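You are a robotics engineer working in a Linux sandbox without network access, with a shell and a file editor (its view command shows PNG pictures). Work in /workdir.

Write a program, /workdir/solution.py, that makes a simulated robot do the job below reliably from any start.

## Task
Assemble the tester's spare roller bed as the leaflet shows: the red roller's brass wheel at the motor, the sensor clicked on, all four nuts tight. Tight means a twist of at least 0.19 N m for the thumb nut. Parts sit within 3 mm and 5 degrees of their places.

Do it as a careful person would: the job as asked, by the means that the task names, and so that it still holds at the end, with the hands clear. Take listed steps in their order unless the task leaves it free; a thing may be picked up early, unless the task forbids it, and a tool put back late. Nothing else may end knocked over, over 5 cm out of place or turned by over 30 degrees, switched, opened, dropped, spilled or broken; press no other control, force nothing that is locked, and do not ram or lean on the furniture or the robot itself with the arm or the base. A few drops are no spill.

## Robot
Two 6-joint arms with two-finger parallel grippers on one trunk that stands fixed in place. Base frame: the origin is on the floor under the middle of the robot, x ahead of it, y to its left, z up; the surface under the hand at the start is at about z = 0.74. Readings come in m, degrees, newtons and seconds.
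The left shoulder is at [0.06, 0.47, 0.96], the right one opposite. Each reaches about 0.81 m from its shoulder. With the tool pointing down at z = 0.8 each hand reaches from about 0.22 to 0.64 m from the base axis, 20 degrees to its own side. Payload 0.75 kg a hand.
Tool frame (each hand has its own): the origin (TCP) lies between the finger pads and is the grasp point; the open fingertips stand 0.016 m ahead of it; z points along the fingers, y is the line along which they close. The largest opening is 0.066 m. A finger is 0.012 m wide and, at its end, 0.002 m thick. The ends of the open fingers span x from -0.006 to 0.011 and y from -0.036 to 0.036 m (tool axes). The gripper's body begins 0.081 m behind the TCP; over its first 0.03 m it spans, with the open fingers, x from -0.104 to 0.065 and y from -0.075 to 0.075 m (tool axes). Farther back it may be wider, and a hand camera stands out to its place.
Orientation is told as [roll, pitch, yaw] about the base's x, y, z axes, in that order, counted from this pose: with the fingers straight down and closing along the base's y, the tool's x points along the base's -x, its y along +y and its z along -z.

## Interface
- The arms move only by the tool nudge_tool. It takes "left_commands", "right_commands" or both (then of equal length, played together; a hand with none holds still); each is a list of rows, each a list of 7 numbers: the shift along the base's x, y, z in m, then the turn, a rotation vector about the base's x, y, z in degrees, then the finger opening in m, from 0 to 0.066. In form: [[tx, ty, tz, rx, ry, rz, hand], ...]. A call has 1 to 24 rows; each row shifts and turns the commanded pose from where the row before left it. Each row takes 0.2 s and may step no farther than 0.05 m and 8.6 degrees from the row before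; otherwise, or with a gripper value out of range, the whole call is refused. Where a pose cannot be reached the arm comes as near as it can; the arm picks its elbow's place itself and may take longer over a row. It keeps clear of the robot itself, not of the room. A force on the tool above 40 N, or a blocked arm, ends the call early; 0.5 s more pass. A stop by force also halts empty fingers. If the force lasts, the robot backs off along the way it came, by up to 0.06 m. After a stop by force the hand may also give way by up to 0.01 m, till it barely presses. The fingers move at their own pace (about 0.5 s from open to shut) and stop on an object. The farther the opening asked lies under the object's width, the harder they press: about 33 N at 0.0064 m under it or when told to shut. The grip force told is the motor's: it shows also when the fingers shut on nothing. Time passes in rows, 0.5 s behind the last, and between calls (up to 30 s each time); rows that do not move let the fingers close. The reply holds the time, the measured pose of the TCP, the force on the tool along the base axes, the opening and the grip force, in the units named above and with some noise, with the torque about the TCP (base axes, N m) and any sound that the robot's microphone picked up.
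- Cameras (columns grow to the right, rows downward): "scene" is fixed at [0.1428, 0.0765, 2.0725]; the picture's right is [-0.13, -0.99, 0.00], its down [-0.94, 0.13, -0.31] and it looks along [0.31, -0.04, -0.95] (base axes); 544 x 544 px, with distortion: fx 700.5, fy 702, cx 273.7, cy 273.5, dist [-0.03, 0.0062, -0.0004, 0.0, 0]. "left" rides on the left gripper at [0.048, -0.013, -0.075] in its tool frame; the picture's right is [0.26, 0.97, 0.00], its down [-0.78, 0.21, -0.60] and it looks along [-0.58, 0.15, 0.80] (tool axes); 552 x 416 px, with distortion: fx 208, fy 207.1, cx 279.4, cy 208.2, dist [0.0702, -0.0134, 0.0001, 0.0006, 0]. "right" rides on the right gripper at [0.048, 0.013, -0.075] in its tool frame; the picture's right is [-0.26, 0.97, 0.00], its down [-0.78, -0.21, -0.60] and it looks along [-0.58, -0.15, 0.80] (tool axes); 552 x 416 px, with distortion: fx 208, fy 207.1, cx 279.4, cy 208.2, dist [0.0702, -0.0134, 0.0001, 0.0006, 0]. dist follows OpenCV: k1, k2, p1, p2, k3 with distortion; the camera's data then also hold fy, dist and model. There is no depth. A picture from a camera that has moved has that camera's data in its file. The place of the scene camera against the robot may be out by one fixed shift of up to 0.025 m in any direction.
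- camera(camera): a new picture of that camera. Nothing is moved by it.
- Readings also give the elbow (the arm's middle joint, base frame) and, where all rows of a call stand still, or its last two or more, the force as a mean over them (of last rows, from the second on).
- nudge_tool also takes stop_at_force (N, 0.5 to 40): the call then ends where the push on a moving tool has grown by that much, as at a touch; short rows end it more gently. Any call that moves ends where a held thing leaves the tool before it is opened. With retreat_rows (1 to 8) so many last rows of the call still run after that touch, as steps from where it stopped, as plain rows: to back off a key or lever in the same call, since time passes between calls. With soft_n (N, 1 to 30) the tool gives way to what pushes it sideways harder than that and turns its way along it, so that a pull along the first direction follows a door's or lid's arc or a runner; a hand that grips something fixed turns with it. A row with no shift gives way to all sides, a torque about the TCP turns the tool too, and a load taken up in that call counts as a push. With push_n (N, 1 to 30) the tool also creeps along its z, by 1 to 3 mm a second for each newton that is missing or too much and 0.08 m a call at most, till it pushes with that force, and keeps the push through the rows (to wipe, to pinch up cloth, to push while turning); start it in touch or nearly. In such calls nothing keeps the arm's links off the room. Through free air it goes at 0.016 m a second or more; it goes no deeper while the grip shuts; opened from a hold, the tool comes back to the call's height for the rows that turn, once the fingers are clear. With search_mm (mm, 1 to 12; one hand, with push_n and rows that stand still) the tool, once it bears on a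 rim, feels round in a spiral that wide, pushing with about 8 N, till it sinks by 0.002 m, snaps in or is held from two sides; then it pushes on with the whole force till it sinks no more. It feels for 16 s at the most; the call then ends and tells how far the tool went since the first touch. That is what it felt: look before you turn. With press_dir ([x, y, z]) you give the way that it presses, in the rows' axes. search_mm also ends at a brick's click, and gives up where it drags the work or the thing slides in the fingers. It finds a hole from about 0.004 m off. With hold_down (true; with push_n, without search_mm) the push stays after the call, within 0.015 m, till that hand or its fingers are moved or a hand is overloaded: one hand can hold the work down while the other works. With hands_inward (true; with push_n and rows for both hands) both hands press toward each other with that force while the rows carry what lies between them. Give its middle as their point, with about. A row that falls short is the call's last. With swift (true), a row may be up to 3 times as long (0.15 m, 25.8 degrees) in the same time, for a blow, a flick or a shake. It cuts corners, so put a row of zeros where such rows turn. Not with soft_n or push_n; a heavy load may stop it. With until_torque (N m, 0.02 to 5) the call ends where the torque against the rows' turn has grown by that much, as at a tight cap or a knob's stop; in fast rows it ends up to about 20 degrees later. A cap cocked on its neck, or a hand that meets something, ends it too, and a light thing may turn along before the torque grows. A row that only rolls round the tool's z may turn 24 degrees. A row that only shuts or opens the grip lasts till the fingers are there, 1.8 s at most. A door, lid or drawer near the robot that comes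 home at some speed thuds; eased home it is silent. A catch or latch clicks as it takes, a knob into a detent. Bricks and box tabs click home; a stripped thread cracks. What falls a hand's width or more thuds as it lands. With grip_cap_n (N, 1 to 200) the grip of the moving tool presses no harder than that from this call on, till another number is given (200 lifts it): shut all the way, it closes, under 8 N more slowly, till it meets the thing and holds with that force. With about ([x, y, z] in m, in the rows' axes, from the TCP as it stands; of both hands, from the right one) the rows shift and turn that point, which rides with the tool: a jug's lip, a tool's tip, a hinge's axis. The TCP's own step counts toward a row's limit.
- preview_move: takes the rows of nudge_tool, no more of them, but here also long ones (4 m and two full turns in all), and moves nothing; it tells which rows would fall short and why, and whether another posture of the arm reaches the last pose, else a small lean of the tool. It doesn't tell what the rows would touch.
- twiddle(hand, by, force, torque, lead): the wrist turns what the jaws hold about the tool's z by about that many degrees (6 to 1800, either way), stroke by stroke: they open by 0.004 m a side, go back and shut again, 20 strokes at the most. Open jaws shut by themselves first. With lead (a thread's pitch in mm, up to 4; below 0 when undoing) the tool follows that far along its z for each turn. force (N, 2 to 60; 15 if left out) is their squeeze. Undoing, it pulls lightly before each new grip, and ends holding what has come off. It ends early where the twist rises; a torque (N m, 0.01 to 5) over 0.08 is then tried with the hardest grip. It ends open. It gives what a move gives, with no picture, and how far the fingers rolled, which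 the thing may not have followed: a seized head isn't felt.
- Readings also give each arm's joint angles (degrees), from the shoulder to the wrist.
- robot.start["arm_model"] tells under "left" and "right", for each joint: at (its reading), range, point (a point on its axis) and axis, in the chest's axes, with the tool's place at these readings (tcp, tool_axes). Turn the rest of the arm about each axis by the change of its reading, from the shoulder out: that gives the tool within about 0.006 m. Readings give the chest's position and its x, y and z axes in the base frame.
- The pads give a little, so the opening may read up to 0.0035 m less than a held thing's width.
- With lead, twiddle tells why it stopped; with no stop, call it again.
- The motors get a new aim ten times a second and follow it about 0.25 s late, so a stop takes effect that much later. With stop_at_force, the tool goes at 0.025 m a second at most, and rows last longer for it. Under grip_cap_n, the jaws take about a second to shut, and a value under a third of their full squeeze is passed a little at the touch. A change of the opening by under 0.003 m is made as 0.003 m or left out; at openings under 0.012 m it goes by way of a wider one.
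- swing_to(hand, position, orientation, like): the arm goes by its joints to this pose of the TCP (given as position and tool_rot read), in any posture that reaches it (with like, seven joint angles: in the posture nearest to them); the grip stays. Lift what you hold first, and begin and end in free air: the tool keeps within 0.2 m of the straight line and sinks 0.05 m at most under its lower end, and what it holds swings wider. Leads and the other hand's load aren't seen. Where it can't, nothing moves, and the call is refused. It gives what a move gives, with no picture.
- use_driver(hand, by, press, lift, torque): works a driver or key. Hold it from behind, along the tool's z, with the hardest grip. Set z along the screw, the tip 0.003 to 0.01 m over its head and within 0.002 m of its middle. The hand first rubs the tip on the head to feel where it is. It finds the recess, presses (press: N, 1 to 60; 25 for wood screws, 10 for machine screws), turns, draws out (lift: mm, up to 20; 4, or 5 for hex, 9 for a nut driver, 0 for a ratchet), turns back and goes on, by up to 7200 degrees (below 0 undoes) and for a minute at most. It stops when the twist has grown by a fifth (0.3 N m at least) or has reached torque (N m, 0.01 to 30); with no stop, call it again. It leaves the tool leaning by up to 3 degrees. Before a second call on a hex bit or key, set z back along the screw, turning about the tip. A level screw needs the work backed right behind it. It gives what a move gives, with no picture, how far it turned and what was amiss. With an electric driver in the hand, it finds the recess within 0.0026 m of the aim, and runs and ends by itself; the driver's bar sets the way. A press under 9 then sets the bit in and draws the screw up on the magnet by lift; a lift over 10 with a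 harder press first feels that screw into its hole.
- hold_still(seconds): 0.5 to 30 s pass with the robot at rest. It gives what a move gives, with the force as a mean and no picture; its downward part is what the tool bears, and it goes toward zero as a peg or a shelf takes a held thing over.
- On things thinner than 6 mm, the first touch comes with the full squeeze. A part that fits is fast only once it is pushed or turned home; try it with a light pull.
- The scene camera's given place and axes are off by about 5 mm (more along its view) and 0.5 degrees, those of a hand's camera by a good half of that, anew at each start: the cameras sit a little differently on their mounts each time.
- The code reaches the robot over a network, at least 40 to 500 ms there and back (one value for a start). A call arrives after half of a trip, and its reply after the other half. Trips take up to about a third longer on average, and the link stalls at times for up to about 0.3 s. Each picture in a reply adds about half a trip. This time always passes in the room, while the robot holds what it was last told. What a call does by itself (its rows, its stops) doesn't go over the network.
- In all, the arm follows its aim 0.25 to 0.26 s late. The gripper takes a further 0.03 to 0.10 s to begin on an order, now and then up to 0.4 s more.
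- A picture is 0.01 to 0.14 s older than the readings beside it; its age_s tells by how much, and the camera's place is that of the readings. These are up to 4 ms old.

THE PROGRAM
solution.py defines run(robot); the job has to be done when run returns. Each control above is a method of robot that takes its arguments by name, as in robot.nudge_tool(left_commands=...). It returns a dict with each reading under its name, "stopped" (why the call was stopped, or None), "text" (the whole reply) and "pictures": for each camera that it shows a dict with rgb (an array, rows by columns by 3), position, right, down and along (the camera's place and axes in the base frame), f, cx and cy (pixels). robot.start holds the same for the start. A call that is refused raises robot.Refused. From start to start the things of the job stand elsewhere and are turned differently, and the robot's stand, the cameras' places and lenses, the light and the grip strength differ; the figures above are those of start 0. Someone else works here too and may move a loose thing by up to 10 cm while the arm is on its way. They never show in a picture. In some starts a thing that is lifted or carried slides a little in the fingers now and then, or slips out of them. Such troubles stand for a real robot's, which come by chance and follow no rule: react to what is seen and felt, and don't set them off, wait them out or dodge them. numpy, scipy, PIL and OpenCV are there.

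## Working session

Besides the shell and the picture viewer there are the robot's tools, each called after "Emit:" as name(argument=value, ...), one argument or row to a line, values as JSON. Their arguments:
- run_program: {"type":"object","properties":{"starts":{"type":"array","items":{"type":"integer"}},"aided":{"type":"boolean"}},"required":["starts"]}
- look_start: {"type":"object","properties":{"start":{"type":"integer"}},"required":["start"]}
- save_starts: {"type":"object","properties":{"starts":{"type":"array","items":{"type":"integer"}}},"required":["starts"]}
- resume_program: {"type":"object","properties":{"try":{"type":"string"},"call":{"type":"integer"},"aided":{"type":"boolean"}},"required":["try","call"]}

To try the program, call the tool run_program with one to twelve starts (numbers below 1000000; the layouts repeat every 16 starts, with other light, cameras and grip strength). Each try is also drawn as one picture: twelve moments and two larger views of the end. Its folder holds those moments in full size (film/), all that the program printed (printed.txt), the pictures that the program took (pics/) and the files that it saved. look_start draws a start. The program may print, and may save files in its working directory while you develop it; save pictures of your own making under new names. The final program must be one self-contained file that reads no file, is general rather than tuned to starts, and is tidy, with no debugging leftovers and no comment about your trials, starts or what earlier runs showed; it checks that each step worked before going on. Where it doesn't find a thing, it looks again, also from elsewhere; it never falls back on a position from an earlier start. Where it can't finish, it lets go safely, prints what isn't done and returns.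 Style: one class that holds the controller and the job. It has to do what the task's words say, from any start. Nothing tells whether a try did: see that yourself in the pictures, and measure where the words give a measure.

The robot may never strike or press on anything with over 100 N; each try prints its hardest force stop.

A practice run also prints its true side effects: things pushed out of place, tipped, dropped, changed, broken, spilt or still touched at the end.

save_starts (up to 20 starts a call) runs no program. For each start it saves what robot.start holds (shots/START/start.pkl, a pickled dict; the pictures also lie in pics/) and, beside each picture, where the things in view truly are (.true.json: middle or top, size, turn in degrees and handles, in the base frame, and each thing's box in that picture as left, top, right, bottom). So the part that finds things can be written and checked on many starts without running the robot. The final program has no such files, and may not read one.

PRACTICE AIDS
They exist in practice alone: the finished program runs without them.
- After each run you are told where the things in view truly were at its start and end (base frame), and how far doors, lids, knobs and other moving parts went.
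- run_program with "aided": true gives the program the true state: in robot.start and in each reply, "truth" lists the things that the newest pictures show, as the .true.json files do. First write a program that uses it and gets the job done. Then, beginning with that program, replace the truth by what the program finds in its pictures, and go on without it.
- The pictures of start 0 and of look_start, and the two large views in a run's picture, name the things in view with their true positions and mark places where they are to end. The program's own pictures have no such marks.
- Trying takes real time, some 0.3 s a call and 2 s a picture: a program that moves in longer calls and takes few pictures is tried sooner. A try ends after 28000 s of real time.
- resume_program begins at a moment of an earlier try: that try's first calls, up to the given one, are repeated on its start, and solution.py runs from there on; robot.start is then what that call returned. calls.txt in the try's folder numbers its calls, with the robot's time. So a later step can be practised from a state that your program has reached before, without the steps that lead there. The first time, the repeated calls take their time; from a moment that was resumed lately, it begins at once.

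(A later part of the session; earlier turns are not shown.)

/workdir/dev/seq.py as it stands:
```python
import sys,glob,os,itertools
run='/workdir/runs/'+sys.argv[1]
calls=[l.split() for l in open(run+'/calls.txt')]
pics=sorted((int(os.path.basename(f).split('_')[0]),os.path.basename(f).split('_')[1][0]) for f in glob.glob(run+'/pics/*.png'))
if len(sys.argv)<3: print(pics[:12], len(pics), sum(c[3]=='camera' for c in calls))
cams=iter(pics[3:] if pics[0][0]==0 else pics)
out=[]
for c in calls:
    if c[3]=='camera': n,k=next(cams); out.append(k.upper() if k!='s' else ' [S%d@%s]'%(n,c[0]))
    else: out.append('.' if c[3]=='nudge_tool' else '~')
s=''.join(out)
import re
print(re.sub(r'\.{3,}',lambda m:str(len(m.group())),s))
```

```bash
cd /workdir; cat src/o_handle.py
```

```text
    # Picking up and putting down

    def miss(self, part, reason):
        """A setback that makes what was spotted at this place less credible from now on."""
        self.misses.append((part.kind, part.footing[:3, 3]))
        return RuntimeError(f"the {part.kind.name} {reason}")

    def look_at(self, arm, part):
        """A hand's view of a loose part; if that lies on the frame, the bed's own edges are left out."""
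        view = self.look(arm)
        if part.on_frame:
            self.sight_frame(view)
            cover_edges(view, self.bed_shape(), inv(view.T) @ self.bed())
        return view

    def fit_loose(self, view, part, T, doubt):
        """Fits a loose part near the pose T; a fit within the bed or the table counts for nothing."""
        others = [(other.kind.shape, inv(T) @ other.T) for other in self.parts
                  if other is not part and np.linalg.norm((other.T - part.T)[:3, 3]) < 0.12]
        fit = search(view, part.kind.shape, inv(view.T) @ T, doubt, others)
        solid, eye = part.kind.shape.solids[0], inv(self.bed()) @ view.T
        core = carry(eye @ fit.T, between(solid.min(0), solid.max(0), 9)[2:-2])
        if (hidden(self.bed_shape(), eye[:3, 3], core).mean() > 0.5
                or carry(view.T @ fit.T, solid)[:, 2].min() < TABLE - 12 * MM):
            fit.score = fit.support = 0
        return fit

    def accept(self, view, part, fit, least_score=0.35):
        """Takes a loose part's pose from a fit; False if it lies further along than was thought."""
        if fit.score < least_score or fit.support < 15:
            raise self.miss(part, "isn't where it was seen")
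        slid = slid_along(view, part.kind.shape, fit)
        part.T = view.T @ (slid or fit).T
        if slid:
            part.footing = pose((part.T - view.T @ fit.T)[:3, 3] * (1, 1, 0)) @ part.footing
        return not slid

    def size_up(self, view, part):
        """Finds out which way a spotted part lies: level if that fits well, or else aslant."""
        kind, options = part.kind, []
        ways = [(T, 1) for T in kind.stances] + kind.tumbles
        footing, mm = part.footing, np.maximum((6, 6, 5), 55 * np.ptp(kind.shape.points, axis=0))
        for slack, trust in ((1, 1), (5, 0.85)):
            for lift, (stance, weight) in product(part.lifts, ways):
                T = lift @ footing @ stance
                fit = self.fit_loose(view, part, T, spread(mm, tilt_of(kind, T, slack)))
                options.append((trust * weight * evidence(fit), fit, lift, stance))
            _, best, lift, stance = max(options, key=lambda option: option[0])
            if best.score > 0.65 and not part.on_frame:
                break
            if best.score > 0.35:
                T = inv(lift) @ view.T @ best.T @ inv(stance)
                footing = pose((*T[:2, 3], TABLE), yawed(heading(T[:3, 0])))
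        return self.accept(view, part, best, 0.49 - 0.008 * self.attempt)

    def sight_part(self, view, part, mm, most_tilt=90):
        doubt = spread(mm, tilt_of(part.kind, part.T).clip(0, most_tilt))
        if not self.accept(view, part, self.fit_loose(view, part, part.T, doubt)):
            raise RuntimeError(f"the {part.kind.name} has moved")

    def sight_held(self, view):
        arm, part = view.arm, view.arm.held
        pads = inv(part.as_gripped) @ pose((0, 0, 0.01))
        doubt = spread((part.kind.lengthwise, 0.3, 2), (0.5, 4, 1), about=pads)
        fit = search(view, part.kind.shape, inv(arm.mount) @ part.as_gripped, doubt)
        if fit.score < 0.33:
            raise RuntimeError(f"the {part.kind.name} doesn't sit in the hand as it should")
        part.in_hand = arm.mount @ fit.T
        return fit

    def check_grip(self, arm):
        """Makes sure that a long part is held by its middle, and which end the brass wheel is at."""
        view, part = self.look(arm), arm.held
        fit = self.sight_held(view)
        slid = slid_along(view, part.kind.shape, fit)
        if slid:
            part.in_hand = arm.mount @ slid.T
            raise RuntimeError(f"the {part.kind.name} isn't held by its middle")
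        if part.kind is DRIVE_ROLLER:
            expected, reverse = (evidence(refine(view, part.kind.shape, T, T, spread(0.5, 0.2)))
                                 for T in (fit.T, fit.T @ turned(180)))
            if reverse > expected + 3:
                raise RuntimeError("the red roller is the other way round")

    def surroundings(self, part):
        return np.r_[self.obstacles(but=part), surface(self.bed_shape(), self.bed())[::2]]

    def crowding(self, goal, opening, obstacles):
        """How much nearer than 6 mm the open fingers or the gripper's body come to something."""
        x, y, z = carry(inv(goal), obstacles).T / MM
        fingers = np.max([abs(x - 2) - 10, abs(y) - opening / MM / 2 - 9 + 0.43 * z, z - 17], 0)
        body = np.max([abs(x + 12) - 92, abs(y) - 75, z + 75], 0)
        table = (carry(goal, GRIPPER_BODY)[:, 2].min() - TABLE) / MM - 20
        return max(0, 6 - min(fingers.min(), body.min(), table))

    def best_seat(self, arm, seats, grip, rise):
        """Among equal seats on the frame, the handiest for this grip, and its cost."""
        costs = [self.awkwardness(arm, self.bed() @ seat @ grip, (0, rise)) for seat in seats]
        return seats[np.argmin(costs)], min(costs)

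    def choose_grip(self, part, grips, seats=None):
        """The handiest arm and grip to take a part with, and to seat it with; None if there is none."""
        obstacles, options = self.surroundings(part), []
        whim = np.random.default_rng(self.attempt)  # so that a new attempt goes about it differently
        for arm, grip in product(self.arms, grips):
            goal = part.T @ grip
            if goal[2, 2] < -0.64:
                cost = self.awkwardness(arm, goal, (0, 0.03)) + 15 * goal[2, 1] ** 2
                options.append((cost + 0.4 * self.attempt * whim.random(), arm, grip))
        best, lowest = None, 40
        for cost, arm, grip in sorted(options, key=lambda option: option[0]):
            if cost < lowest:
                opening = width_in(part.kind.shape, grip) + part.kind.gape
                cost += self.crowding(part.T @ grip, opening, obstacles)
            if cost < lowest:
                cost += (self.best_seat(arm, seats, grip, 0.03)[1] if seats
                         else laying_cost(part.kind, grip))
            if cost < lowest:
                best, lowest = (arm, grip), cost
        return best

    def stand_off(self, arm, part, grip):
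        """Takes the open hand to where it sees all of a part."""
        arm.opening = WIDE_OPEN
        length = np.ptp(carry(inv(grip), part.kind.shape.points)[:, 0])
        goal = part.T @ grip @ pose(-0.4 * length * arm.mount[:3, 2])
        self.travel(arm, self.raised(arm, goal, part.T[2, 3] + 0.075))

    def hover(self, part, seats):
        """Brings a hand over a part; returns it, a grip, and whether that can seat it."""
        direct = self.choose_grip(part, part.kind.grips, seats)
        choice = direct or self.choose_grip(part, part.kind.rough_grips)
        if not choice:
            raise self.miss(part, "is out of reach")
        arm, grip = choice
        self.park(but=arm)
        self.stand_off(arm, part, grip)
        return arm, grip, direct is not None

    def sidestep(self, view, part, grip):
        """After a setback, the grip is shifted if that lets a finger in between the part and a rim."""
        if not self.attempt:
            return grip
        obstacles = np.r_[self.surroundings(part), tray_points(flatten(view))]
        whims = (2 + 0.7 * self.attempt * np.random.default_rng(self.attempt).random(3)) - (2, 0, 0)
        grips = [grip @ pose((0, side * part.kind.leeway, 0)) for side in (0, -1, 1)]
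        costs = [self.crowding(part.T @ G, view.arm.opening, obstacles) for G in grips]
        return grips[np.argmin(costs + whims)]

    def pick(self, arm, part, grip):
        kind, view = part.kind, self.look_at(arm, part)
        self.sight_part(view, part, 3)
        arm.opening = width_in(kind.shape, grip) + kind.gape
        entry = self.sidestep(view, part, grip)
        self.move(arm, self.raised(arm, part.T @ entry @ pose((0, 0, -0.03)), 0))
        self.sight_part(self.look_at(arm, part), part, (kind.lengthwise, 2, 2), 2)
        goal = part.T @ entry
        self.move(arm, goal, step=0.015, free=False)
        self.settle(arm, goal, within=1.2 * MM, tries=2)
        if gap(goal, self.tool(arm))[2] > 4.5 * MM:
            raise RuntimeError(f"the fingers don't get down to the {kind.name}")
        self.grip(arm, 0)
        gauge = np.ptp(kind.shape.solids[0], axis=0)[abs(grip[:3, 1]).argmax()]
        if not -3.5 * MM < arm.width - gauge < 1.8 * MM:
            raise self.miss(part, "wasn't gripped")
        part.in_hand = part.as_gripped = inv(self.tool(arm)) @ part.T
        part.in_hand[1, 3] = inv(grip)[1, 3]
        arm.held = part
        self.move(arm, self.raised(arm, self.tool(arm), goal[2, 3] + 0.04), step=0.015)

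    def slide(self, arm, point, way):
        """Draws a part along the table with the shut fingertips on this point of its top."""
        tool = self.leaning(arm, point + way + FINGERTIPS, rises=(0, 0.03))
        touch = pose(point, tool[:3, :3]) @ pose((-0.008, 0, 0) - FINGERTIPS)
        arm.opening = 0
        self.travel(arm, pose(UP * 0.025) @ touch)
        self.settle(arm, pose(UP * 0.008) @ touch)
        self.move(arm, pose(UP * -0.002) @ touch, step=0.004, free=False)
        path = self.route(arm, pose(way) @ self.tool(arm), arm.q, 0.004)
        self.send({arm.name: self.aims_along(arm, path) + 12 * self.give(arm)})
        self.move(arm, self.raised(arm, pose(UP * 0.03) @ self.tool(arm), 0), step=0.01)

    def make_room(self, view, bar):
        """Slides a bar that is out of reach, or too near a rim for a finger; whether it had to."""
        corners = carry(bar.T, BAR.shape.solids[0])
        axes = pose(corners.mean(0), yawed(heading(bar.T[:3, 0])))
        x, y, z = carry(inv(axes), np.r_[self.trays, tray_points(flatten(view))]).T
        rims, home = y[(abs(x) < 0.015) & (z > 0)], carry(inv(axes), view.arm.shoulder)[:2]
        beside = rims[abs(rims) < 0.024]
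        if beside.size:
            across = beside[abs(beside).argmin()] - 0.036 * np.sign(beside.mean())
        elif not self.choose_grip(bar, BAR.rough_grips):
            room = abs(rims[rims * home[1] > 0]).min(initial=0.086) - 0.036
            across = np.sign(home[1]) * min(room, abs(home[1]))
        else:
            return False
        far = not beside.size or np.linalg.norm(home - (0, across)) > 0.655
        top = np.r_[axes[:2, 3], np.sort(corners[:, 2])[4:].mean()]
        self.slide(view.arm, top, axes[:3, :2] @ (far * home[0].clip(-0.06, 0.06), across))
        return True

    def free_place(self, arm):
        """The tool's pose that lays the held part on a clear and handy piece of the table."""
        part, options = arm.held, []
        corners = carry(part.in_hand, np.vstack(part.kind.shape.solids))
        tips = lattice((-0.006, 0.009), (-arm.width / 2 - 0.007, arm.width / 2 + 0.007), [0.016])
        obstacles = self.surroundings(part)[:, :2]
        spots = lattice(np.arange(0.28, 0.5, 0.02), arm.side * np.arange(0.1, 0.44, 0.02))
        for (rest, cost), yaw in product(part.kind.rests, range(0, 360, 30)):
            goal = turned(yaw) @ rest @ inv(part.in_hand)
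            if goal[2, 2] > -0.5:
                continue
            held, body = carry(goal, np.r_[corners, tips]), carry(goal, GRIPPER_BODY)
            floor = min(held[:, 2].min(), body[:, 2].min() - 0.012)
            drop = held[:len(corners), 2].min() - floor
            footprint = np.r_[held, body[body[:, 2] < floor + 0.08]][:, :2]
            sides = ConvexHull(footprint).equations
            beyond = (obstacles @ sides[:, :2].T + sides[:, 2]) - (spots @ sides[:, :2].T)[:, None]
            room = np.min([beyond.max(2).min(1), spots[:, 0] + held[:, 0].min() - 0.17,
                           0.52 - abs(spots[:, 1]) - abs(held[:, 1]).max()], 0)
            wrists = spots + carry(goal, (0, 0, -WRIST_BEHIND_TOOL))[:2]
            costs = (300 * (0.035 - room).clip(0) + 100 * (0.27 - wrists[:, 0]).clip(0)
                     + 10 * abs(np.linalg.norm(wrists - arm.shoulder[:2], axis=1) - 0.4))
            goal = pose((*spots[costs.argmin()], TABLE - floor)) @ goal
            cost *= self.whim.uniform(1, 1.1)
            cost += costs.min() + 300 * drop + self.awkwardness(arm, goal, (0, 0.05))
            options.append((cost, goal))
        cost, goal = min(options, key=lambda option: option[0], default=(np.inf, None))
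        if cost == np.inf:
            raise RuntimeError(f"there is no place to lay the {part.kind.name} down")
        return goal

    def set_down(self, arm):
        goal = self.free_place(arm)
        self.travel(arm, pose(UP * 0.025) @ goal)
        self.settle(arm, pose(UP * 0.015) @ goal, within=3 * MM)
        self.move(arm, goal, step=0.005, free=False)
        self.let_go(arm)

    def let_go(self, arm):
        self.press(arm, 0)
        arm.held = None
        self.grip(arm, arm.width + 0.008)
        self.move(arm, self.raised(arm, self.tool(arm) @ pose((0, 0, -0.03)), 0), step=0.01)

    # Fitting the parts

    def aim_at(self, arm, seat):
        """Looks at the held part and the frame; returns the tool's pose that seats the part."""
        view = self.look(arm)
        self.sight_held(view)
        return self.see_frame(view) @ seat @ inv(arm.held.in_hand)

    def approaches(self, arm, seat, mouth, aside=(1.2, 1.2)):
        """Again and again lines the held part up over the mouth of its seat, later a little aside."""
        self.settle(arm, pose(UP * (mouth + 0.007)) @ self.aim_at(arm, seat), within=3 * MM)
        for way in ((0, 0), (0, 0), (1, 0), (-1, 0), (0, 1), (0, -1), (0, 0), (2, 0), (-2, 0), (0, 0)):
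            goal = self.aim_at(arm, pose((*np.multiply(way, aside) * MM, 0)) @ seat)
            above = pose(UP * (mouth + 0.004)) @ goal
            self.settle(arm, above, within=0.8 * MM)
            yield goal
            self.move(arm, pose(UP * 0.002) @ above, step=0.004, free=False)
        raise RuntimeError(f"the {arm.held.kind.name} won't go on")

    def lower(self, arm, goal, height):
        """Lowers the held part to this height over its seat; whether it got there."""
        self.move(arm, pose(UP * (height - 0.003)) @ goal, step=0.004, free=False)
        return gap(goal, self.tool(arm))[2] < height + 0.004

    def looks_seated(self, arm, seat, within):
        return gap(self.aim_at(arm, seat), self.tool(arm))[2] < within

    def holds_fast(self, arm):
        """Tries the held part with a light pull."""
        here = self.tool(arm)
        self.move(arm, pose(UP * 0.006) @ here, step=0.003, free=False)
        return gap(here, self.tool(arm))[2] < 0.0025

    def click_sensor(self, arm, seat):
        for goal in self.approaches(arm, seat, 0.008):
            if self.lower(arm, goal, 0.001):
                for force in (25, 32):
                    self.press(arm, 8, 16, 22, force, force, force)
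                    if "snap" in self.reply["text"]:
                        return
                if self.holds_fast(arm):
                    return

    def lay_roller(self, arm, seat):
        for goal in self.approaches(arm, seat, 0.014):
            if self.lower(arm, goal, 0) and self.looks_seated(arm, seat, 0.004):
                return

    def lay_bar(self, arm, seat):
        """Once on its studs, the bar is kept outward so that it can't land on a roller's end."""
        outward = pose(1.8 * MM * np.sign(seat[1, 3]) * self.bed()[:3, 1])
        for goal in self.approaches(arm, seat, 0.02, aside=(2.4, 1.2)):
            stages = (goal, 0.011), (outward @ goal, 0.007), (outward @ goal, 0.002)
            if all(self.lower(arm, *stage) for stage in stages) and self.looks_seated(arm, seat, 0.0065):
                return

    def start_nut(self, arm, seat):
        for goal in self.approaches(arm, seat, 0):
            if not self.lower(arm, goal, -0.001):
                continue
            stud = pose(carry(goal, arm.held.in_hand[:3, 3]))
            self.move(arm, *(stud @ pose(UP * -0.003) @ turned(-angle) @ inv(stud) @ goal
                             for angle in (8, 16, 24)), free=False)
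            if self.holds_fast(arm):
                return

    def fetch(self, kind, seats):
        """Picks a part up so that it can be seated, laying it down anew as often as that takes."""
        for turn_no in range(7):
            part = self.find(kind)
            view = self.look_at(self.hover(part, seats)[0], part)
            if not self.size_up(view, part):
                continue
            if not (kind is BAR and turn_no < 2 and self.make_room(view, part)):
                arm, grip, direct = self.hover(part, seats)
                self.pick(arm, part, grip)
                if direct:
                    return arm, part
                self.set_down(arm)
            self.survey()
        raise RuntimeError(f"the {kind.name} can't be gripped so that it fits")

    def stays_seated(self, arm, part):
        """Looks from above whether a roller or bar that was let go lies in its seat."""
        part.T = self.bed() @ part.seat
        self.stand_off(arm, part, inv(part.in_hand))
        view = self.look(arm)
        self.sight_frame(view)
        guess, others = inv(view.T) @ self.bed() @ part.seat, [(self.bed_shape(), inv(part.seat))]
        fit = search(view, part.kind.shape, guess, spread(2, part.kind.tilt), others)
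        corners = part.kind.shape.solids[0]
        error = np.linalg.norm(carry(fit.T, corners) - carry(guess, corners), axis=1).max()
        return fit.score > 0.45 and error < 6 * MM and not slid_along(view, part.kind.shape, fit)

    def fit_part(self, kind, seat):
        """Fetches a part and seats it; if it doesn't stay there, it is listed as a loose one again."""
        seats = [seat @ T for T in kind.alike]
        arm, part = self.fetch(kind, seats)
        self.check_grip(arm)
        part.seat, cost = self.best_seat(arm, seats, inv(part.in_hand), 0)
        if cost == np.inf:
            raise RuntimeError(f"the {kind.name} can't be seated from this grip")
        self.travel(arm, self.raised(arm, self.bed() @ part.seat @ inv(part.in_hand), PLATE_TOP + 0.085))
        methods = {SENSOR.name: self.click_sensor, BAR.name: self.lay_bar, NUT.name: self.start_nut}
        try:
            methods.get(kind.name, self.lay_roller)(arm, part.seat)
        except RuntimeError:
            if kind is SENSOR or arm.width > 5 * MM:  # else it left the fingers and may be in its seat
                raise
        self.parts = [other for other in self.parts if other is not part]
        self.let_go(arm)
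        if kind is SENSOR or kind is NUT or self.stays_seated(arm, part):
            part.turned, part.missed, self.least_merit = 0, 0, FAIR_MERIT
            self.fitted.append(part)
        else:
            part.footing = pose(UP * (TABLE - PLATE_TOP)) @ self.bed() @ pose(seat[:3, 3] * (1, 1, 0))
            self.note(part, UP)
            self.dropped.add(kind.name)
```

```bash
cd /workdir; cat src/m_seek.py src/n_pull.py src/p_nuts.py
```

```text
    # Finding things

    def overlook(self):
        """The scene camera's view of the table; a parked arm in its way swings inward meanwhile."""
        self.park()
        eye = np.array(self.robot.start["pictures"]["scene"]["position"])
        arm = max(self.arms, key=lambda arm: arm.side * eye[1])
        if hidden(with_planes(self.bulk(arm)), eye, WORK_AREA).mean() < 0.02:
            return self.look()
        parked = arm.aim
        self.send({arm.name: np.linspace(parked, parked + 1.5 * np.eye(6)[0], 12)[1:]})
        view = self.look()
        arm.parked = not self.send({arm.name: np.linspace(arm.aim, parked, 12)[1:]})
        return view

    def overviews(self):
        """Views of the table: the scene camera's, then more and more from the raised hands."""
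        yield self.overlook()
        for arm in self.arms[::-1]:
            self.park(but=arm)
            arm.opening = WIDE_OPEN
            for bearing, distance in product((0.35, 0.9), (0.6, 0.45, 0.3)):
                point = arm.shoulder + yawed(-arm.side * bearing) @ (distance, 0, 0.03)
                self.travel(arm, self.leaning(arm, point))
                yield self.look(arm)

    def find_frame(self):
        for view in self.overviews():
            if self.doubt[BED, BED].max() < 0.1 and self.sight_frame(view) is not None:
                return
            best = max(spot(view, flatten(view), FRAME, 2), key=lambda frame: frame.merit)
            state, doubt = self.state.copy(), self.doubt.copy()
            self.state[BED] = *best.T[:2, 3], heading(best.T[:3, 0])
            self.doubt[BED] = self.doubt[:, BED] = 0
            self.loosen_frame(40, 4)
            if best.merit > 0.7 and self.sight_frame(view) is not None:
                return
            self.state, self.doubt = state, doubt
        raise RuntimeError("the frame wasn't found")

    def spot_parts(self, view, kinds):
        """Lists the loose parts of these kinds that show; a dropped one is also sought on the frame."""
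        whole = Record(**vars(view))
        cover(view, Record(solids=self.bed_shape().solids[1:]), inv(view.T) @ self.bed())
        flat = flatten(view)
        if not view.arm:
            self.trays = tray_points(flat)
        for kind in kinds:
            wanted = sum(k is kind for k, _ in LEAFLET[len(self.fitted):])
            found = self.credible(view, spot(view, flat, kind, wanted + 3)) if wanted else []
            if kind.name in self.dropped and sum(part.merit > GOOD_MERIT for part in found) < wanted:
                found = self.credible(whole, spot(whole, flatten(whole), kind, wanted + 8))
            for part in found[:wanted]:
                self.note(part, view.T[:3, 3] - part.T[:3, 3])

    def credible(self, view, spotted):
        """What was spotted, best first, without fitted parts and what proved false before."""
        for part in spotted:
            sight = unit(part.T[:3, 3] - view.T[:3, 3])
            seats = [(self.bed() @ other.seat - view.T)[:3, 3] for other in self.fitted]
            part.merit -= sum(np.linalg.norm(np.cross(seat, sight)) < 0.012 for seat in seats)
            extent = np.ptp(part.kind.shape.points, axis=0) / 2 + 0.005
            part.merit -= 0.2 * sum(all(abs(carry(inv(part.footing), place)) < extent)
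                                    for kind, place in self.misses if kind is part.kind)
        spotted = [part for part in spotted if part.merit > self.least_merit]
        return sorted(spotted, key=lambda part: -part.merit)

    def note(self, part, sight):
        """Lists a loose part. One on the frame comes first; it may lie at any height along the sight."""
        x, y, _ = carry(inv(self.bed()), part.T[:3, 3]) / MM
        part.on_frame = abs(x) < 125 and abs(y - 18) < 107
        if part.on_frame:
            part.lifts = [pose(sight / sight[2] * height * MM) for height in range(0, 53, 13)]
            part.T = part.lifts[2] @ part.footing @ part.kind.stances[0]
        self.parts.insert(0 if part.on_frame else len(self.parts), part)

    def survey(self):
        self.parts = []
        self.spot_parts(self.overlook(), (SENSOR, DRIVE_ROLLER, IDLE_ROLLER, BAR, NUT))

    def find(self, kind):
        """The likeliest loose part of a kind; if none is known, looks for one all over the table."""
        views = self.overviews()
        while not any(part.kind is kind for part in self.parts):
            view = next(views, None)
            if view is None:
                self.least_merit -= 0.08
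                raise RuntimeError(f"no {kind.name} was found")
            self.spot_parts(view, [kind])
        return next(part for part in self.parts if part.kind is kind)

    # Pulling the frame within reach

    def study_frame(self, arm):
        """Looks at the frame from three sides, which shows how the arm's readings are off."""
        self.park(but=arm)
        seen = 0
        for height, swing in ((0.16, 0), (0.12, 0.8), (0.1, -0.8)):
            middle = self.bed()[:3, 3]
            outward = heading(middle - arm.shoulder)
            point = middle + yawed(outward + swing / 2) @ (-0.07, 0, height)
            self.travel(arm, self.leaning(arm, point, outward + swing))
            seen += self.sight_frame(self.look(arm)) is not None
        if seen < 2:
            raise RuntimeError("the frame isn't where it was seen")

    def obstacles(self, but=None):
        parts = [surface(part.kind.shape, part.T) for part in self.parts if part is not but]
        return np.vstack([*parts, self.trays, UP])

    def unhandiness(self, spots):
        """How far (mm) the places on the frame are out of easy reach, for rows of x, y, yaw."""
        def placed(points):
            flat = np.array(points)[:, :2] @ (1, 1j)
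            return (spots[:, :2] @ (1, 1j))[:, None] + np.exp(1j * spots[:, 2:]) * flat

        def beyond(arm, points, reach):
            shoulder = arm.shoulder + self.state[arm.shift]
            return (abs(placed(points) - shoulder[:2] @ (1, 1j)) - reach).clip(0) / MM

        left, right = (beyond(arm, STUDS, 0.565) for arm in self.arms)
        far = np.minimum(left, right) ** 2 / 20
        near = sum(weight * (x - placed(STUDS).real).clip(0) / MM
                   for x, weight in ((0.245, 1), (0.265, 0.3)))
        bars = beyond(self.right, STUDS * (0, 1, 1), 0.575)
        rollers = beyond(self.left, [(x * MM, 0) for x in NOTCHES], 0.585)
        middle = beyond(self.right, [(0, 0)], 0.575)
        return (np.c_[near, far, middle].sum(1)
                + 0.15 * bars.sum(1) + 0.08 * rollers.sum(1) + 0.02 * right.sum(1))

    def best_spot(self):
        """Where to pull the frame along a clear straight way, and what that gains."""
        here = self.state[BED]
        square = here[2] - wrap(here[2], np.pi / 2)
        spots = lattice(np.arange(0.3, 0.42, 0.005), np.arange(-0.08, 0.07, 0.005), [square])
        points = self.obstacles()[:, :2] @ (1, 1j)
        points = points[abs(points - (here[:2] @ (1, 1j) + 0.35) / 2) < 0.32]
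        cost = self.unhandiness(spots)
        for t in np.arange(0.125, 1.1, 0.125):
            way = here + t * (spots - here)
            local = (points - (way[:, :2] @ (1, 1j))[:, None]) * np.exp(-1j * way[:, 2:]) - 0.0185j
            outside = np.maximum(abs(local.real) - 0.114, abs(local.imag) - 0.0956)
            cost += 0.3 * (10 - outside.min(1, initial=1) / MM).clip(0)
        return spots[cost.argmin()], self.unhandiness(here[None])[0] - cost.min()

    def take_frame(self):
        """Each hand grips one of the two nearest rail ends."""
        bed = self.bed()
        teeth = sorted(STUDS * (0.945, 1, 0.32), key=lambda tooth: carry(bed, tooth)[0])[:2]
        teeth = np.array(sorted(teeth, key=lambda tooth: -carry(bed, tooth)[1]))
        width = 0.016 if teeth[0, 1] == teeth[1, 1] else 0.0345
        if teeth[:, 1].min() > 0:
            teeth[:, 0] = teeth[:, 0].clip(-0.05)  # clear of the motor
        across = np.degrees(heading(teeth[0] - teeth[1]))
        for arm, tooth in zip(self.arms, teeth):
            options = [pose(tooth) @ grip_at(-2, across + 90 * (arm.side - 1), lean, roll)
                       for roll in (0, -6, 6, -12, 12) for lean in range(22, 46, 2)]
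            grip = next((G for G in options if self.reaches(arm, bed @ G, (0, 0.04))), None)
            if grip is None:
                raise RuntimeError("the frame is out of reach")
            arm.opening = width + 0.011
            self.travel(arm, pose(UP * 0.045) @ bed @ grip)
            goal = self.see_frame(self.look(arm)) @ grip
            self.settle(arm, pose(UP * 0.025) @ goal)
            self.move(arm, goal, step=0.015)
            self.settle(arm, goal, within=2.5 * MM)
        for arm in self.arms:
            self.grip(arm, 0)
        if any(abs(arm.width - width) > 4 * MM for arm in self.arms):
            raise RuntimeError("the frame isn't in the fingers")

    def feel_frame(self, held):
        """Takes the held frame's place from where the fingertips are; returns how far it has come."""
        ends = [carry(self.tool(arm), FINGERTIPS) for arm in self.arms]
        teeth = [carry(grip, FINGERTIPS) for grip in held]
        yaw = heading(ends[0] - ends[1]) - heading(teeth[0] - teeth[1])
        x, y, _ = np.mean(ends, 0) - yawed(yaw) @ np.mean(teeth, 0)
        change = wrap((x, y, yaw) - self.state[BED])
        self.state[BED] += change
        return np.linalg.norm(change[:2])

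    def pull_frame(self, spot):
        """Pulls in short stages; the aims lead by as much as the soft joints fall behind."""
        start = self.state[BED].copy()
        self.take_frame()
        self.loosen_frame(8, 3)
        held = [inv(self.bed()) @ self.tool(arm) for arm in self.arms]
        widths = [arm.width for arm in self.arms]
        way = (spot - start) * (1, 1, 0)
        leads, steer = np.zeros((2, 6)), np.zeros(3)
        for arm, lead in zip(self.arms, leads):
            sideways = np.cross(unit(self.tool(arm)[:3, 3] - arm.shoulder), unit(way))[2]
            lead[0] = -arm.side * WAIST_LEAD * sideways
        stages = int(np.linalg.norm(way) / 0.025) + 1
        for stage in range(1, stages + 5):
            wanted, aims = start + min(stage / stages, 1) * (spot - start), {}
            for arm, lead, grip in zip(self.arms, leads, held):
                aim = self.joints_for(arm, frame_at(*wanted + steer) @ grip) + lead + arm.sag
                aims[arm.name] = np.linspace(arm.aim, aim, 5)[1:]
            if self.send(aims):
                break
            progress, behind = self.feel_frame(held), wanted - self.state[BED]
            stuck = stage > stages + 1 and progress < 0.8 * MM
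            if stuck or stage >= stages and np.linalg.norm(behind * (1, 0.8, 0.06)) < 4 * MM:
                break
            for arm, lead, grip in zip(self.arms, leads, held):
                lag = self.joints_for(arm, frame_at(*wanted) @ grip) - arm.q
                lead[:] = (lead + 0.6 * lag).clip(-1.2 * WAIST_LEAD, 1.2 * WAIST_LEAD)
            steer = np.clip(steer + behind * (0, 0.6, 1), (0, -0.012, -0.12), (0, 0.012, 0.12))
        self.send({arm.name: [arm.q + arm.sag] for arm in self.arms})
        for arm, width in zip(self.arms, widths):
            self.grip(arm, width + 0.011)
        self.park()

    def see_frame(self, view):
        bed = self.sight_frame(view)
        if bed is None:
            raise RuntimeError("the frame isn't where it was seen")
        return bed

    def bring_frame_near(self):
        for worthwhile in (10, 45, 45):
            spot, gain = self.best_spot()
            if gain < worthwhile:
                return
            self.park()
            self.pull_frame(spot)
            self.find_frame()

    # Screwing the nuts down

    def twist_on(self, arm):
        return self.reply[arm.name + "_ft_torque"][2]

    def stroke_grip(self, arm, top):
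        """The grip that a stroke begins with: upright, or leaning a bit where the arm is too short."""
        outward = heading(top - arm.shoulder)
        for lean in range(7):
            grip = turned(np.degrees(outward), -lean) @ grip_at(-11, STROKE / 2)
            if self.stretch(arm, pose(top + UP * 0.03) @ grip) < WRIST_REACH + 0.008:
                return grip
        raise RuntimeError("the nut is out of reach")

    def take_nut(self, arm, nut, grip):
        """Centres the tool on a nut that is on its stud, and grips it."""
        sunk = min(0.5 + THREAD_PITCH * nut.turned / 360, STUD_TOP - RAIL_TOP - BAR_HEIGHT)
        nut.seat[2, 3] = (STUD_TOP + NUT_HEIGHT - sunk) * MM
        view = self.look(arm)
        guess = inv(view.T) @ self.bed() @ nut.seat
        fit = search(view, NUT.shape, guess, spread((3, 3, 1), (0.5, 0.5, 0.01)))
        nut.missed = nut.missed + 1 if fit.score < 0.42 else 0
        if nut.missed > 1:
            self.fitted.pop()
        if nut.missed:
            raise RuntimeError("the nut doesn't show on its stud")
        goal = pose((view.T @ fit.T)[:3, 3]) @ grip
        if gap(goal, self.tool(arm))[2] > 0.01:
            self.settle(arm, pose(UP * 0.02) @ goal)
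        self.settle(arm, goal, within=1.2 * MM)
        self.grip(arm, 0)
        if not 0.02 < arm.width < 0.028:
            raise RuntimeError("the nut wasn't gripped")
        self.press(arm, 0)

    def run_nut(self, arm, nut):
        """One long stroke, slower near the seat; whether the nut came up against something."""
        pieces = 1 if nut.turned + STROKE < SLOW_FROM else 2
        for _ in range(pieces):
            before = arm.q[5]
            step = 23 if nut.turned + STROKE / pieces < SLOW_FROM else 8
            free = self.roll(arm, STROKE / pieces, step, until_torque=0.15)
            nut.turned += abs(np.degrees(arm.q[5] - before))
            if not free or self.twist_on(arm) > 0.2:
                return True
        return False

    def wring_nut(self, arm):
        """Turns on in small steps until the nut is tight or the pads slip; returns the highest twist."""
        highest = 0
        for _ in range(8):
            self.roll(arm, 4, step=2)
            highest = max(highest, self.twist_on(arm))
            if highest > FULL_TWIST:
                break
        return highest

    def screw_down(self, nut):
        top = (self.bed() @ nut.seat)[:3, 3]
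        arm = min(self.arms, key=lambda arm: np.linalg.norm(top - arm.shoulder))
        grip = self.stroke_grip(arm, top)
        above = pose(top + UP * 0.03) @ grip
        self.park(but=arm)
        arm.opening = NUT_GAPE
        self.travel(arm, above)
        self.settle(arm, above, within=3 * MM)
        snug, twists = False, []
        for _ in range(20):
            self.take_nut(arm, nut, grip)
            if snug:
                twists.append(self.wring_nut(arm))
                snug = twists[-1] > 0.17
            else:
                snug = self.run_nut(arm, nut)
            self.grip(arm, NUT_GAPE)
            if max(twists, default=0) > FULL_TWIST or sum(t > SURE_TWIST for t in twists) > 2:
                self.move(arm, pose(UP * 0.03) @ self.tool(arm), step=0.01)
                if nut.turned < LEAST_TURN:
                    raise RuntimeError("a nut is tight before it is down")
                return
            if carry(self.tool(arm), FINGERTIPS)[2] < PLATE_TOP + (RAIL_TOP + BAR_HEIGHT + 5) * MM:
                self.move(arm, pose(UP * 0.006) @ self.tool(arm))
            self.roll(arm, arm.side * np.degrees(arm.aim[5]) - STROKE / 2)
        raise RuntimeError("the nut doesn't get tight")

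    # The job

    def recover(self):
        """Puts away what a hand holds, withdraws, and looks at everything anew."""
        for arm in self.arms:
            self.rest(arm)
            if arm.held and arm.width > 0.005:
                self.move(arm, self.raised(arm, self.tool(arm), TRAVEL_HEIGHT), step=0.01)
                self.set_down(arm)
            elif arm.held:
                self.dropped.add(arm.held.kind.name)
            arm.held = None
            if arm.opening == 0:
                self.grip(arm, min(arm.width + 0.008, WIDE_OPEN))
        self.park()

    def persist(self, step, *arguments):
        """Does a step; after a setback it starts afresh, and after every third it calibrates anew."""
        for self.attempt in range(10):
            try:
                if self.attempt:
                    self.recover()
                if not self.calibrated or self.attempt in (3, 6, 9):
                    self.calibrate()
                elif self.attempt:
                    self.loosen_frame(3, 1)
                    self.find_frame()
                    self.survey()
                return step(*arguments)
            except (RuntimeError, ValueError, self.robot.Refused) as setback:
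                reason = setback
        raise RuntimeError(reason)

    def calibrate(self):
        self.reset_state()
        for arm in self.arms:
            self.rest(arm)
            self.find_fingers(arm)
        self.find_frame()
        for arm in self.arms:
            self.study_frame(arm)
        self.find_frame()
        self.survey()
        self.calibrated = True

    def add_part(self, index):
        kind, seat = LEAFLET[index]
        for _ in range(3):
            if len(self.fitted) == index:
                self.fit_part(kind, seat)
        if len(self.fitted) == index:
            raise RuntimeError(f"the {kind.name} doesn't stay in its seat")
        if kind is NUT:
            self.screw_down(self.fitted[index])

    def assemble(self):
        done = 0
        try:
            self.persist(self.bring_frame_near)
            for done in range(len(LEAFLET)):
                self.persist(self.add_part, done)
            print("The roller bed is assembled.")
        except RuntimeError as setback:
            print(f"Stopped: {setback}. Not done:", ", ".join(kind.name for kind, _ in LEAFLET[done:]))
        try:
            self.recover()
        except (RuntimeError, self.robot.Refused) as setback:
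            print(f"The hands aren't parked: {setback}.")


def run(robot):
    RollerBedJob(robot).assemble()
```

```bash
cd /workdir; cat dev/x5.py; echo ----; cat dev/x7.py; echo ----; cat dev/x3.py; echo ----; cat dev/sb.sh dev/lg.sh; echo ---; cat dev/lib.py; grep -n FINGERTIPS src/[abc]*.py; ls runs | tail -15
```

```text
exec(open('/workdir/dev/hook.py').read())
# recovery test: the fingers open by themselves over the frame, for three of the parts; nuts aren't screwed down
_travel=RollerBedJob.travel; DROPS=None
def travel(s,arm,goal):
    global DROPS,RNG
    if DROPS is None:
        RNG=np.random.default_rng(int(abs(s.robot.start['pictures']['scene']['position'][1])*1e4)); DROPS=set(RNG.choice(9,3,replace=False)); say(N(),'DROPS',DROPS)
    i=len(s.fitted)
    if arm.held and i in DROPS and traceback.extract_stack()[-2].name=='fit_part':
        DROPS.discard(i); here=s.tool(arm)
        path=s.route(arm,s.raised(arm,here,TRAVEL_HEIGHT),arm.q,0.04)
        path+=s.route(arm,s.raised(arm,goal,TRAVEL_HEIGHT),path[-1],0.02)
        P=carry(inv(s.bed()),[s.tool(arm,q)[:3,3] for q in path]); k=RNG.choice(np.where((abs(P[:,0])<0.15)&(abs(P[:,1]-0.018)<0.135))[0])+1
        s.send({arm.name:np.array(path[:k])+arm.sag}); arm.opening=arm.width+0.006
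        s.send({arm.name:np.array(path[k-1:k])+arm.sag}); say(N(),'SETBACK in INJECTED DROP',arm.held.kind.name,P[k-1]*1e3); s.grip(arm,0)
        s.hold_for=s.robot.hold_still(seconds=1); tell_truth(s,[n for n,kk in KINDS.items() if kk is arm.held.kind][0])
        raise Setback('dropped')
    return _travel(s,arm,goal)
RollerBedJob.travel=travel
RollerBedJob.screw_down=lambda s,n:None
def assemble(s):
    try:
        s.persist(s.bring_frame_near)
        for d in range(9):
            try: s.persist(s.add_part,d)
            except Setback as e:
                say(N(),'GAVE UP',d,e); s.recover(); break
    except Setback as e: say(N(),'GAVE UP',e)
    s.recover()
RollerBedJob.assemble=assemble
----
exec(open('/workdir/dev/hook.py').read())
watch('stroke_grip',None,lambda s,r,a,t:(a.name,lean_of(r),'reach %.0f'%(np.linalg.norm((t-a.shoulder-s.state[a.shift])[:2])*1e3)))
def run(robot):
    global JOB
    JOB=j=RollerBedJob(Counted(robot)); rng=np.random.default_rng(int(robot.start['pictures']['scene']['rgb'].sum()))
    X=rng.uniform(0.39,0.408)
    def near():
        h=j.state[BED]; j.park(); j.pull_frame(np.array([X,0,h[2]-wrap(h[2],np.pi/2)])); j.find_frame()
    RollerBedJob.bring_frame_near=lambda s:(near() if j.state[BED][0]>0.43 else None)
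    j.calibrate()
    s=1 if np.cos(j.state[BED][2])>0 else -1
    LEAFLET[:]=[(k,T) for k,T in LEAFLET if k is BAR or k is NUT and T[0,3]*s>0]
    j.assemble(); tell_truth(j); say('END',X)
----
exec(open('/workdir/dev/hook.py').read())
# recovery test: the fingers open by themselves on the way, for two of the parts
_travel=RollerBedJob.travel; DROPS=None
def travel(s,arm,goal):
    global DROPS,RNG
    if DROPS is None:
        RNG=np.random.default_rng(int(abs(s.robot.start['pictures']['scene']['position'][1])*1e4)); DROPS=set(RNG.choice(8,2,replace=False)); say(N(),'DROPS',DROPS)
    i=len(s.fitted)
    if arm.held and i in DROPS and traceback.extract_stack()[-2].name=='fit_part':
        DROPS.discard(i); f=RNG.uniform(0,0.45); here=s.tool(arm)
        path=s.route(arm,s.raised(arm,here,TRAVEL_HEIGHT),arm.q,0.04); k=len(path)
        path+=s.route(arm,s.raised(arm,goal,TRAVEL_HEIGHT),path[-1],0.04)
        k+=int(f*(len(path)-k)); s.send({arm.name:np.array(path[:k])+arm.sag}); arm.opening=arm.width+0.006
        s.send({arm.name:np.array(path[k:k+1])+arm.sag}); say(N(),'SETBACK in INJECTED DROP',arm.held.kind.name,s.tool(arm)[:3,3]); s.grip(arm,0)
        raise Setback('dropped')
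    return _travel(s,arm,goal)
RollerBedJob.travel=travel
----
#!/bin/bash
# usage: sb.sh 037 : setbacks, stops and failed tries of each start
for d in /workdir/runs/$1_start*; do echo "== $(basename $d) $(tail -1 $d/log.txt)"; awk '/====/{cur=$4" "$5} /SETBACK|STOPPED|REFUSED|TEXT|(lower|seated|fast) -> False/{if($0!~/heard: snap/){$0=$0; print cur": "$0}}' $d/log.txt | sed 's/hand out of reach, approached as far as the arm can//; s/(the readings are.*)//; s/ lean.*//; s/  */ /g; s/SETBACK in //; s/; the commanded pose[^[]*/ /' | cut -c1-${W:-150} | head -${H:-12}; done
#!/bin/bash
# usage: lg.sh run from to [f]   (f: with fits)
awk -v a=$2 -v b=$3 '$1+0>=a && $1+0<=b' /workdir/runs/$1/log.txt | (if [ -z "$4" ]; then grep -v " fit[0-9]"; else cat; fi) | sed 's/hand out of reach, approached as far as the arm can//; s/(the readings are from after.*//; s/  */ /g' | cut -c1-${W:-190}
---
import glob,pickle,json,time,sys,os
from PIL import Image
SOURCE=''.join(open(_f).read() for _f in sorted(glob.glob('/workdir/src/[a-z]_*.py')))
import linecache; linecache.cache['all.py']=(len(SOURCE),None,SOURCE.splitlines(True),'all.py')
exec(compile(SOURCE,'all.py','exec'))
np.set_printoptions(precision=2,suppress=True,linewidth=200)
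def mmdeg(x): return np.r_[np.asarray(x[:3])*1e3,np.degrees(x[3:])]
def overlay(view,items,scale=2,mask=True,gamma=0.75):
    im=(np.clip(view.rgb/230,0,1)**gamma*255).astype(np.uint8)
    im=cv2.resize(im,None,fx=scale,fy=scale,interpolation=cv2.INTER_CUBIC)
    if mask:
        m=cv2.resize(view.free.astype(np.uint8),None,fx=scale,fy=scale,interpolation=cv2.INTER_NEAREST)
        im[cv2.morphologyEx(m,cv2.MORPH_GRADIENT,np.ones((2,2),np.uint8))>0]=(255,255,0)
    for it in items:
        shape,T,col=it[:3]; others=it[3] if len(it)>3 else ()
        for p in in_picture(view,T,*visible_edges(shape,T,others))[1]:
            cv2.circle(im,tuple(np.rint(((p+.5)*scale-.5)*16).astype(int)),int(8*scale),col,-1,cv2.LINE_AA,4)
    return im
def sheet(ims,cols,out='/workdir/pics/a.png'):
    ims=list(ims); h=max(i.shape[0] for i in ims); w=max(i.shape[1] for i in ims)
    ims=[np.pad(i,((0,h-i.shape[0]),(0,w-i.shape[1]),(0,0))) for i in ims]
    while len(ims)%cols: ims.append(np.zeros_like(ims[0]))
    Image.fromarray(np.vstack([np.hstack(ims[i:i+cols]) for i in range(0,len(ims),cols)])).save(out)
def load_picture(path):
    d=json.load(open(path[:-4]+'.json')); d['rgb']=np.array(Image.open(path).convert('RGB')); return d
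KINDS={'speed sensor':SENSOR,'drive roller':DRIVE_ROLLER,'idle roller':IDLE_ROLLER,'clamp bar':BAR,'thumb nut':NUT,'roller bed frame':FRAME}
for _k in KINDS.values(): _k.shape.name=_k.name
def load_fit(run,i):
    d,shape,guess,doubt,others,fit=pickle.load(open('%s/fits/%03d.pkl'%(run,int(i)),'rb')); v=Record(**d); v.arm=None
    v.rgb=cv2.imdecode(v.rgb,1); v.free=cv2.imdecode(v.free,0)>0; v.image=cv2.GaussianBlur(np.sqrt(v.rgb.astype(np.float32)/255+0.02),(0,0),0.6)
    sh=lambda n:[k.shape for k in KINDS.values() if k.name==n][0] if isinstance(n,str) else n
    if hasattr(shape,'placed'): shape=joined([(sh(n),T) for n,T in shape.placed])
    return v,sh(shape),guess,doubt,[(sh(s),T) for s,T in others],fit
import re
def start_truth(n):
    d=json.load(open(glob.glob('/workdir/shots/%d/pics/*scene*.true.json'%(n%16))[0])); return d if isinstance(d,list) else d['things']
def fit_lines(run):
    for l in open('/workdir/runs/%s/log.txt'%run):
        m=re.match(r'(\d+) +fit(\d+) (.*) score',l)
        yield (int(m[1]),int(m[2]),m[3],l) if m else (None,None,None,l)
Setback=RuntimeError
src/a_geometry.py:20:FINGERTIPS = np.array([0.0, 0.0, 0.016])
046_start113
046_start116
046_start124
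047_start202
047_start205
047_start206
047_start207
047_start208
047_start209
047_start210
047_start211
047_start212
047_start213
047_start214
047_start217
```

```bash
cd /workdir; python3 dev/seq.py 047_start217 | cut -c1-220 | head -60; cat runs/047_start207/printed.txt | head
```

```text
[(0, 'l'), (0, 'r'), (0, 's'), (2, 'l'), (4, 'r'), (10, 's'), (14, 'l'), (17, 'l'), (20, 'l'), (24, 'r'), (27, 'r'), (30, 'r')] 172 169
~L~R3 [S10@8]..L.L.L..R.R.R.. [S34@25].. [S38@28]..L8R23 [S84@64]..R.R.R3R.R.R10L.L.L5L.L.L..L4L.L.L.L5L.L.L6L4L.L.L.L5L.L.L6L4L.L.L.L4L.L.L6L4L..R.R.R5R.R.R6R4R.R.R.R3~~3 [S279@239].. [S282@242]..R~~3 [S291@251].. [S294
Stopped: the clamp bar is out of reach. Not done: clamp bar, thumb nut, thumb nut, thumb nut, thumb nut
```

```bash
cd /workdir; python3 dev/seq.py 047_start217 | tail -n +2 | fold -w 230; echo; python3 dev/seq.py 047_start205 | tail -n +2 | fold -w 230; cat dev/seq.py dev/pv.py
```

```text
~L~R3 [S10@8]..L.L.L..R.R.R.. [S34@25].. [S38@28]..L8R23 [S84@64]..R.R.R3R.R.R10L.L.L5L.L.L..L4L.L.L.L5L.L.L6L4L.L.L.L5L.L.L6L4L.L.L.L4L.L.L6L4L..R.R.R5R.R.R6R4R.R.R.R3~~3 [S279@239].. [S282@242]..R~~3 [S291@251].. [S294@254]..R4~
~3 [S308@267]..R4~~3 [S322@280]..R.R.R13 [S344@301]3R.R.R3R.R.R4R4R.R.R.R3R.R.R12L7L7L5L6L5L5L7~~..L14L13L15R.R.R3R.R.R11L11L6L5L7L6L6L8L4~~..L9R.R.R4R.R.R12R7R5R7R6R6R6R5~~..R11R.R.R4R.~~~~3 [S716@660].. [S719@663]..R..R.R13 [S74
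1@685]..R.R.R12 [S761@705]..R.R.R11 [S780@724]..R.R.R12 [S800@744]..R.R.R11 [S819@763]..R.R.R5R.R.R11R9R8R6R6R7R6R5~~..R15~~..

~L~R3 [S10@8]..L.L.L..R.R.R.. [S33@25].. [S37@28]..L4R19 [S73@56].. [S76@59]..R.R.R11 [S99@78]..R.R.R3R.R..R12 [S132@107]..L.L.L5L.L.L3L4L.L.L.L4L.L..L6L4L.L.L.L4L.L.L5L4L.. [S223@190]..L.L.L5L.L.L6L4L..R.R.R5R.R.R4R7R7R8R7R7R5R7R
6R5~~9 [S361@320].. [S364@323]3R.R~~3 [S376@335].. [S379@338]3R.R~~..~L~R. [S395@354]..L.L.L3R.R.R.. [S414@372].. [S417@375].. [S420@378]..R.R.R.R7 [S437@395].. [S440@398]..R.R.R.R.R.R3R.~~~~3 [S467@424].. [S470@427].. [S473@430].
.R.R.R.R.R3R.RR8R4R.. [S509@465]..R.R.R.R.R.R3R.R.R7R6R4R.R.R.R5R.R.R11L7L6L6L6L6L7L7L4~~..L17R.R.R5R.R.R10L9L6L8L5L8L6L6L4~~3L10 [S765@714]..R.R.R5R.R.R13R7R8R6R6R6R6R6R4~~..R16R.R.R4R.R.R10R7R7R5R5R5R6R4~~..R11~~3
import sys,glob,os,itertools
run='/workdir/runs/'+sys.argv[1]
calls=[l.split() for l in open(run+'/calls.txt')]
pics=sorted((int(os.path.basename(f).split('_')[0]),os.path.basename(f).split('_')[1][0]) for f in glob.glob(run+'/pics/*.png'))
if len(sys.argv)<3: print(pics[:12], len(pics), sum(c[3]=='camera' for c in calls))
cams=iter(pics[3:] if pics[0][0]==0 else pics)
out=[]
for c in calls:
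    if c[3]=='camera': n,k=next(cams); out.append(k.upper() if k!='s' else ' [S%d@%s]'%(n,c[0]))
    else: out.append('.' if c[3]=='nudge_tool' else '~')
s=''.join(out)
import re
print(re.sub(r'\.{3,}',lambda m:str(len(m.group())),s))
import sys,glob,os
import numpy as np
from PIL import Image,ImageDraw
run='/workdir/runs/'+sys.argv[1]
fs=sorted(glob.glob(run+'/pics/*.png'),key=lambda f:int(os.path.basename(f).split('_')[0]))
sel=[]
for a in sys.argv[2:]:
    lo,hi=(a.split('-')*2)[:2]
    sel+=[f for f in fs if int(lo)<=int(os.path.basename(f).split('_')[0])<=int(hi) and (os.environ.get('K','') in f)]
B=os.environ.get('B'); Z=float(os.environ.get('Z',1)); C=int(os.environ.get('C',3)); ims=[]
for f in sel:
    im=Image.open(f).convert('RGB')
    if B: im=im.crop(tuple(map(int,B.split(','))))
    im=im.resize((int(im.width*Z),int(im.height*Z)),Image.BICUBIC); ImageDraw.Draw(im).text((3,3),os.path.basename(f)[:-4],fill=(255,0,0)); ims.append(im)
w=max(i.width for i in ims); h=max(i.height for i in ims); S=Image.new('RGB',(w*C,h*((len(ims)+C-1)//C)))
for i,im in enumerate(ims): S.paste(im,(i%C*w,i//C*h))
S.save('/workdir/pics/a.png')
```

```bash
cd /workdir; K=right Z=0.75 C=4 python3 dev/pv.py 047_start217 255-345; ls runs/047_start217; sed -n '228,300p' runs/047_start217/calls.txt | cut -c1-170 | grep -v "camera" | awk '{print}' | cut -c1-150 | head -50
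```

```text
calls.txt
film
film.png
pics
printed.txt
solution.py
229 501.3 s nudge_tool
231 504.6 s nudge_tool
232 506.3 s nudge_tool
233 508.0 s nudge_tool
234 509.1 s swing_to
235 510.2 s swing_to
236 511.9 s nudge_tool
237 516.9 s nudge_tool
238 520.0 s nudge_tool
240 523.6 s nudge_tool
241 527.4 s nudge_tool
243 531.1 s nudge_tool
244 537.7 s nudge_tool
246 541.1 s swing_to
247 542.1 s swing_to
248 543.6 s nudge_tool
249 548.8 s nudge_tool
250 551.8 s nudge_tool
252 555.6 s nudge_tool
253 559.6 s nudge_tool
255 563.4 s nudge_tool
256 569.8 s nudge_tool
258 577.4 s nudge_tool
259 579.2 s nudge_tool
260 581.4 s nudge_tool
261 584.9 s nudge_tool
262 586.0 s swing_to
263 587.1 s swing_to
264 589.5 s nudge_tool
265 594.2 s nudge_tool
266 597.3 s nudge_tool
268 601.1 s nudge_tool
269 608.0 s nudge_tool
271 614.8 s nudge_tool
272 616.5 s nudge_tool
273 618.5 s nudge_tool
274 622.1 s nudge_tool
275 623.2 s swing_to
276 624.3 s swing_to
277 626.6 s nudge_tool
278 631.2 s nudge_tool
279 634.3 s nudge_tool
281 638.0 s nudge_tool
282 644.8 s nudge_tool
284 649.8 s nudge_tool
286 653.2 s nudge_tool
288 656.2 s nudge_tool
289 657.9 s nudge_tool
290 659.6 s nudge_tool
291 661.9 s nudge_tool
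```

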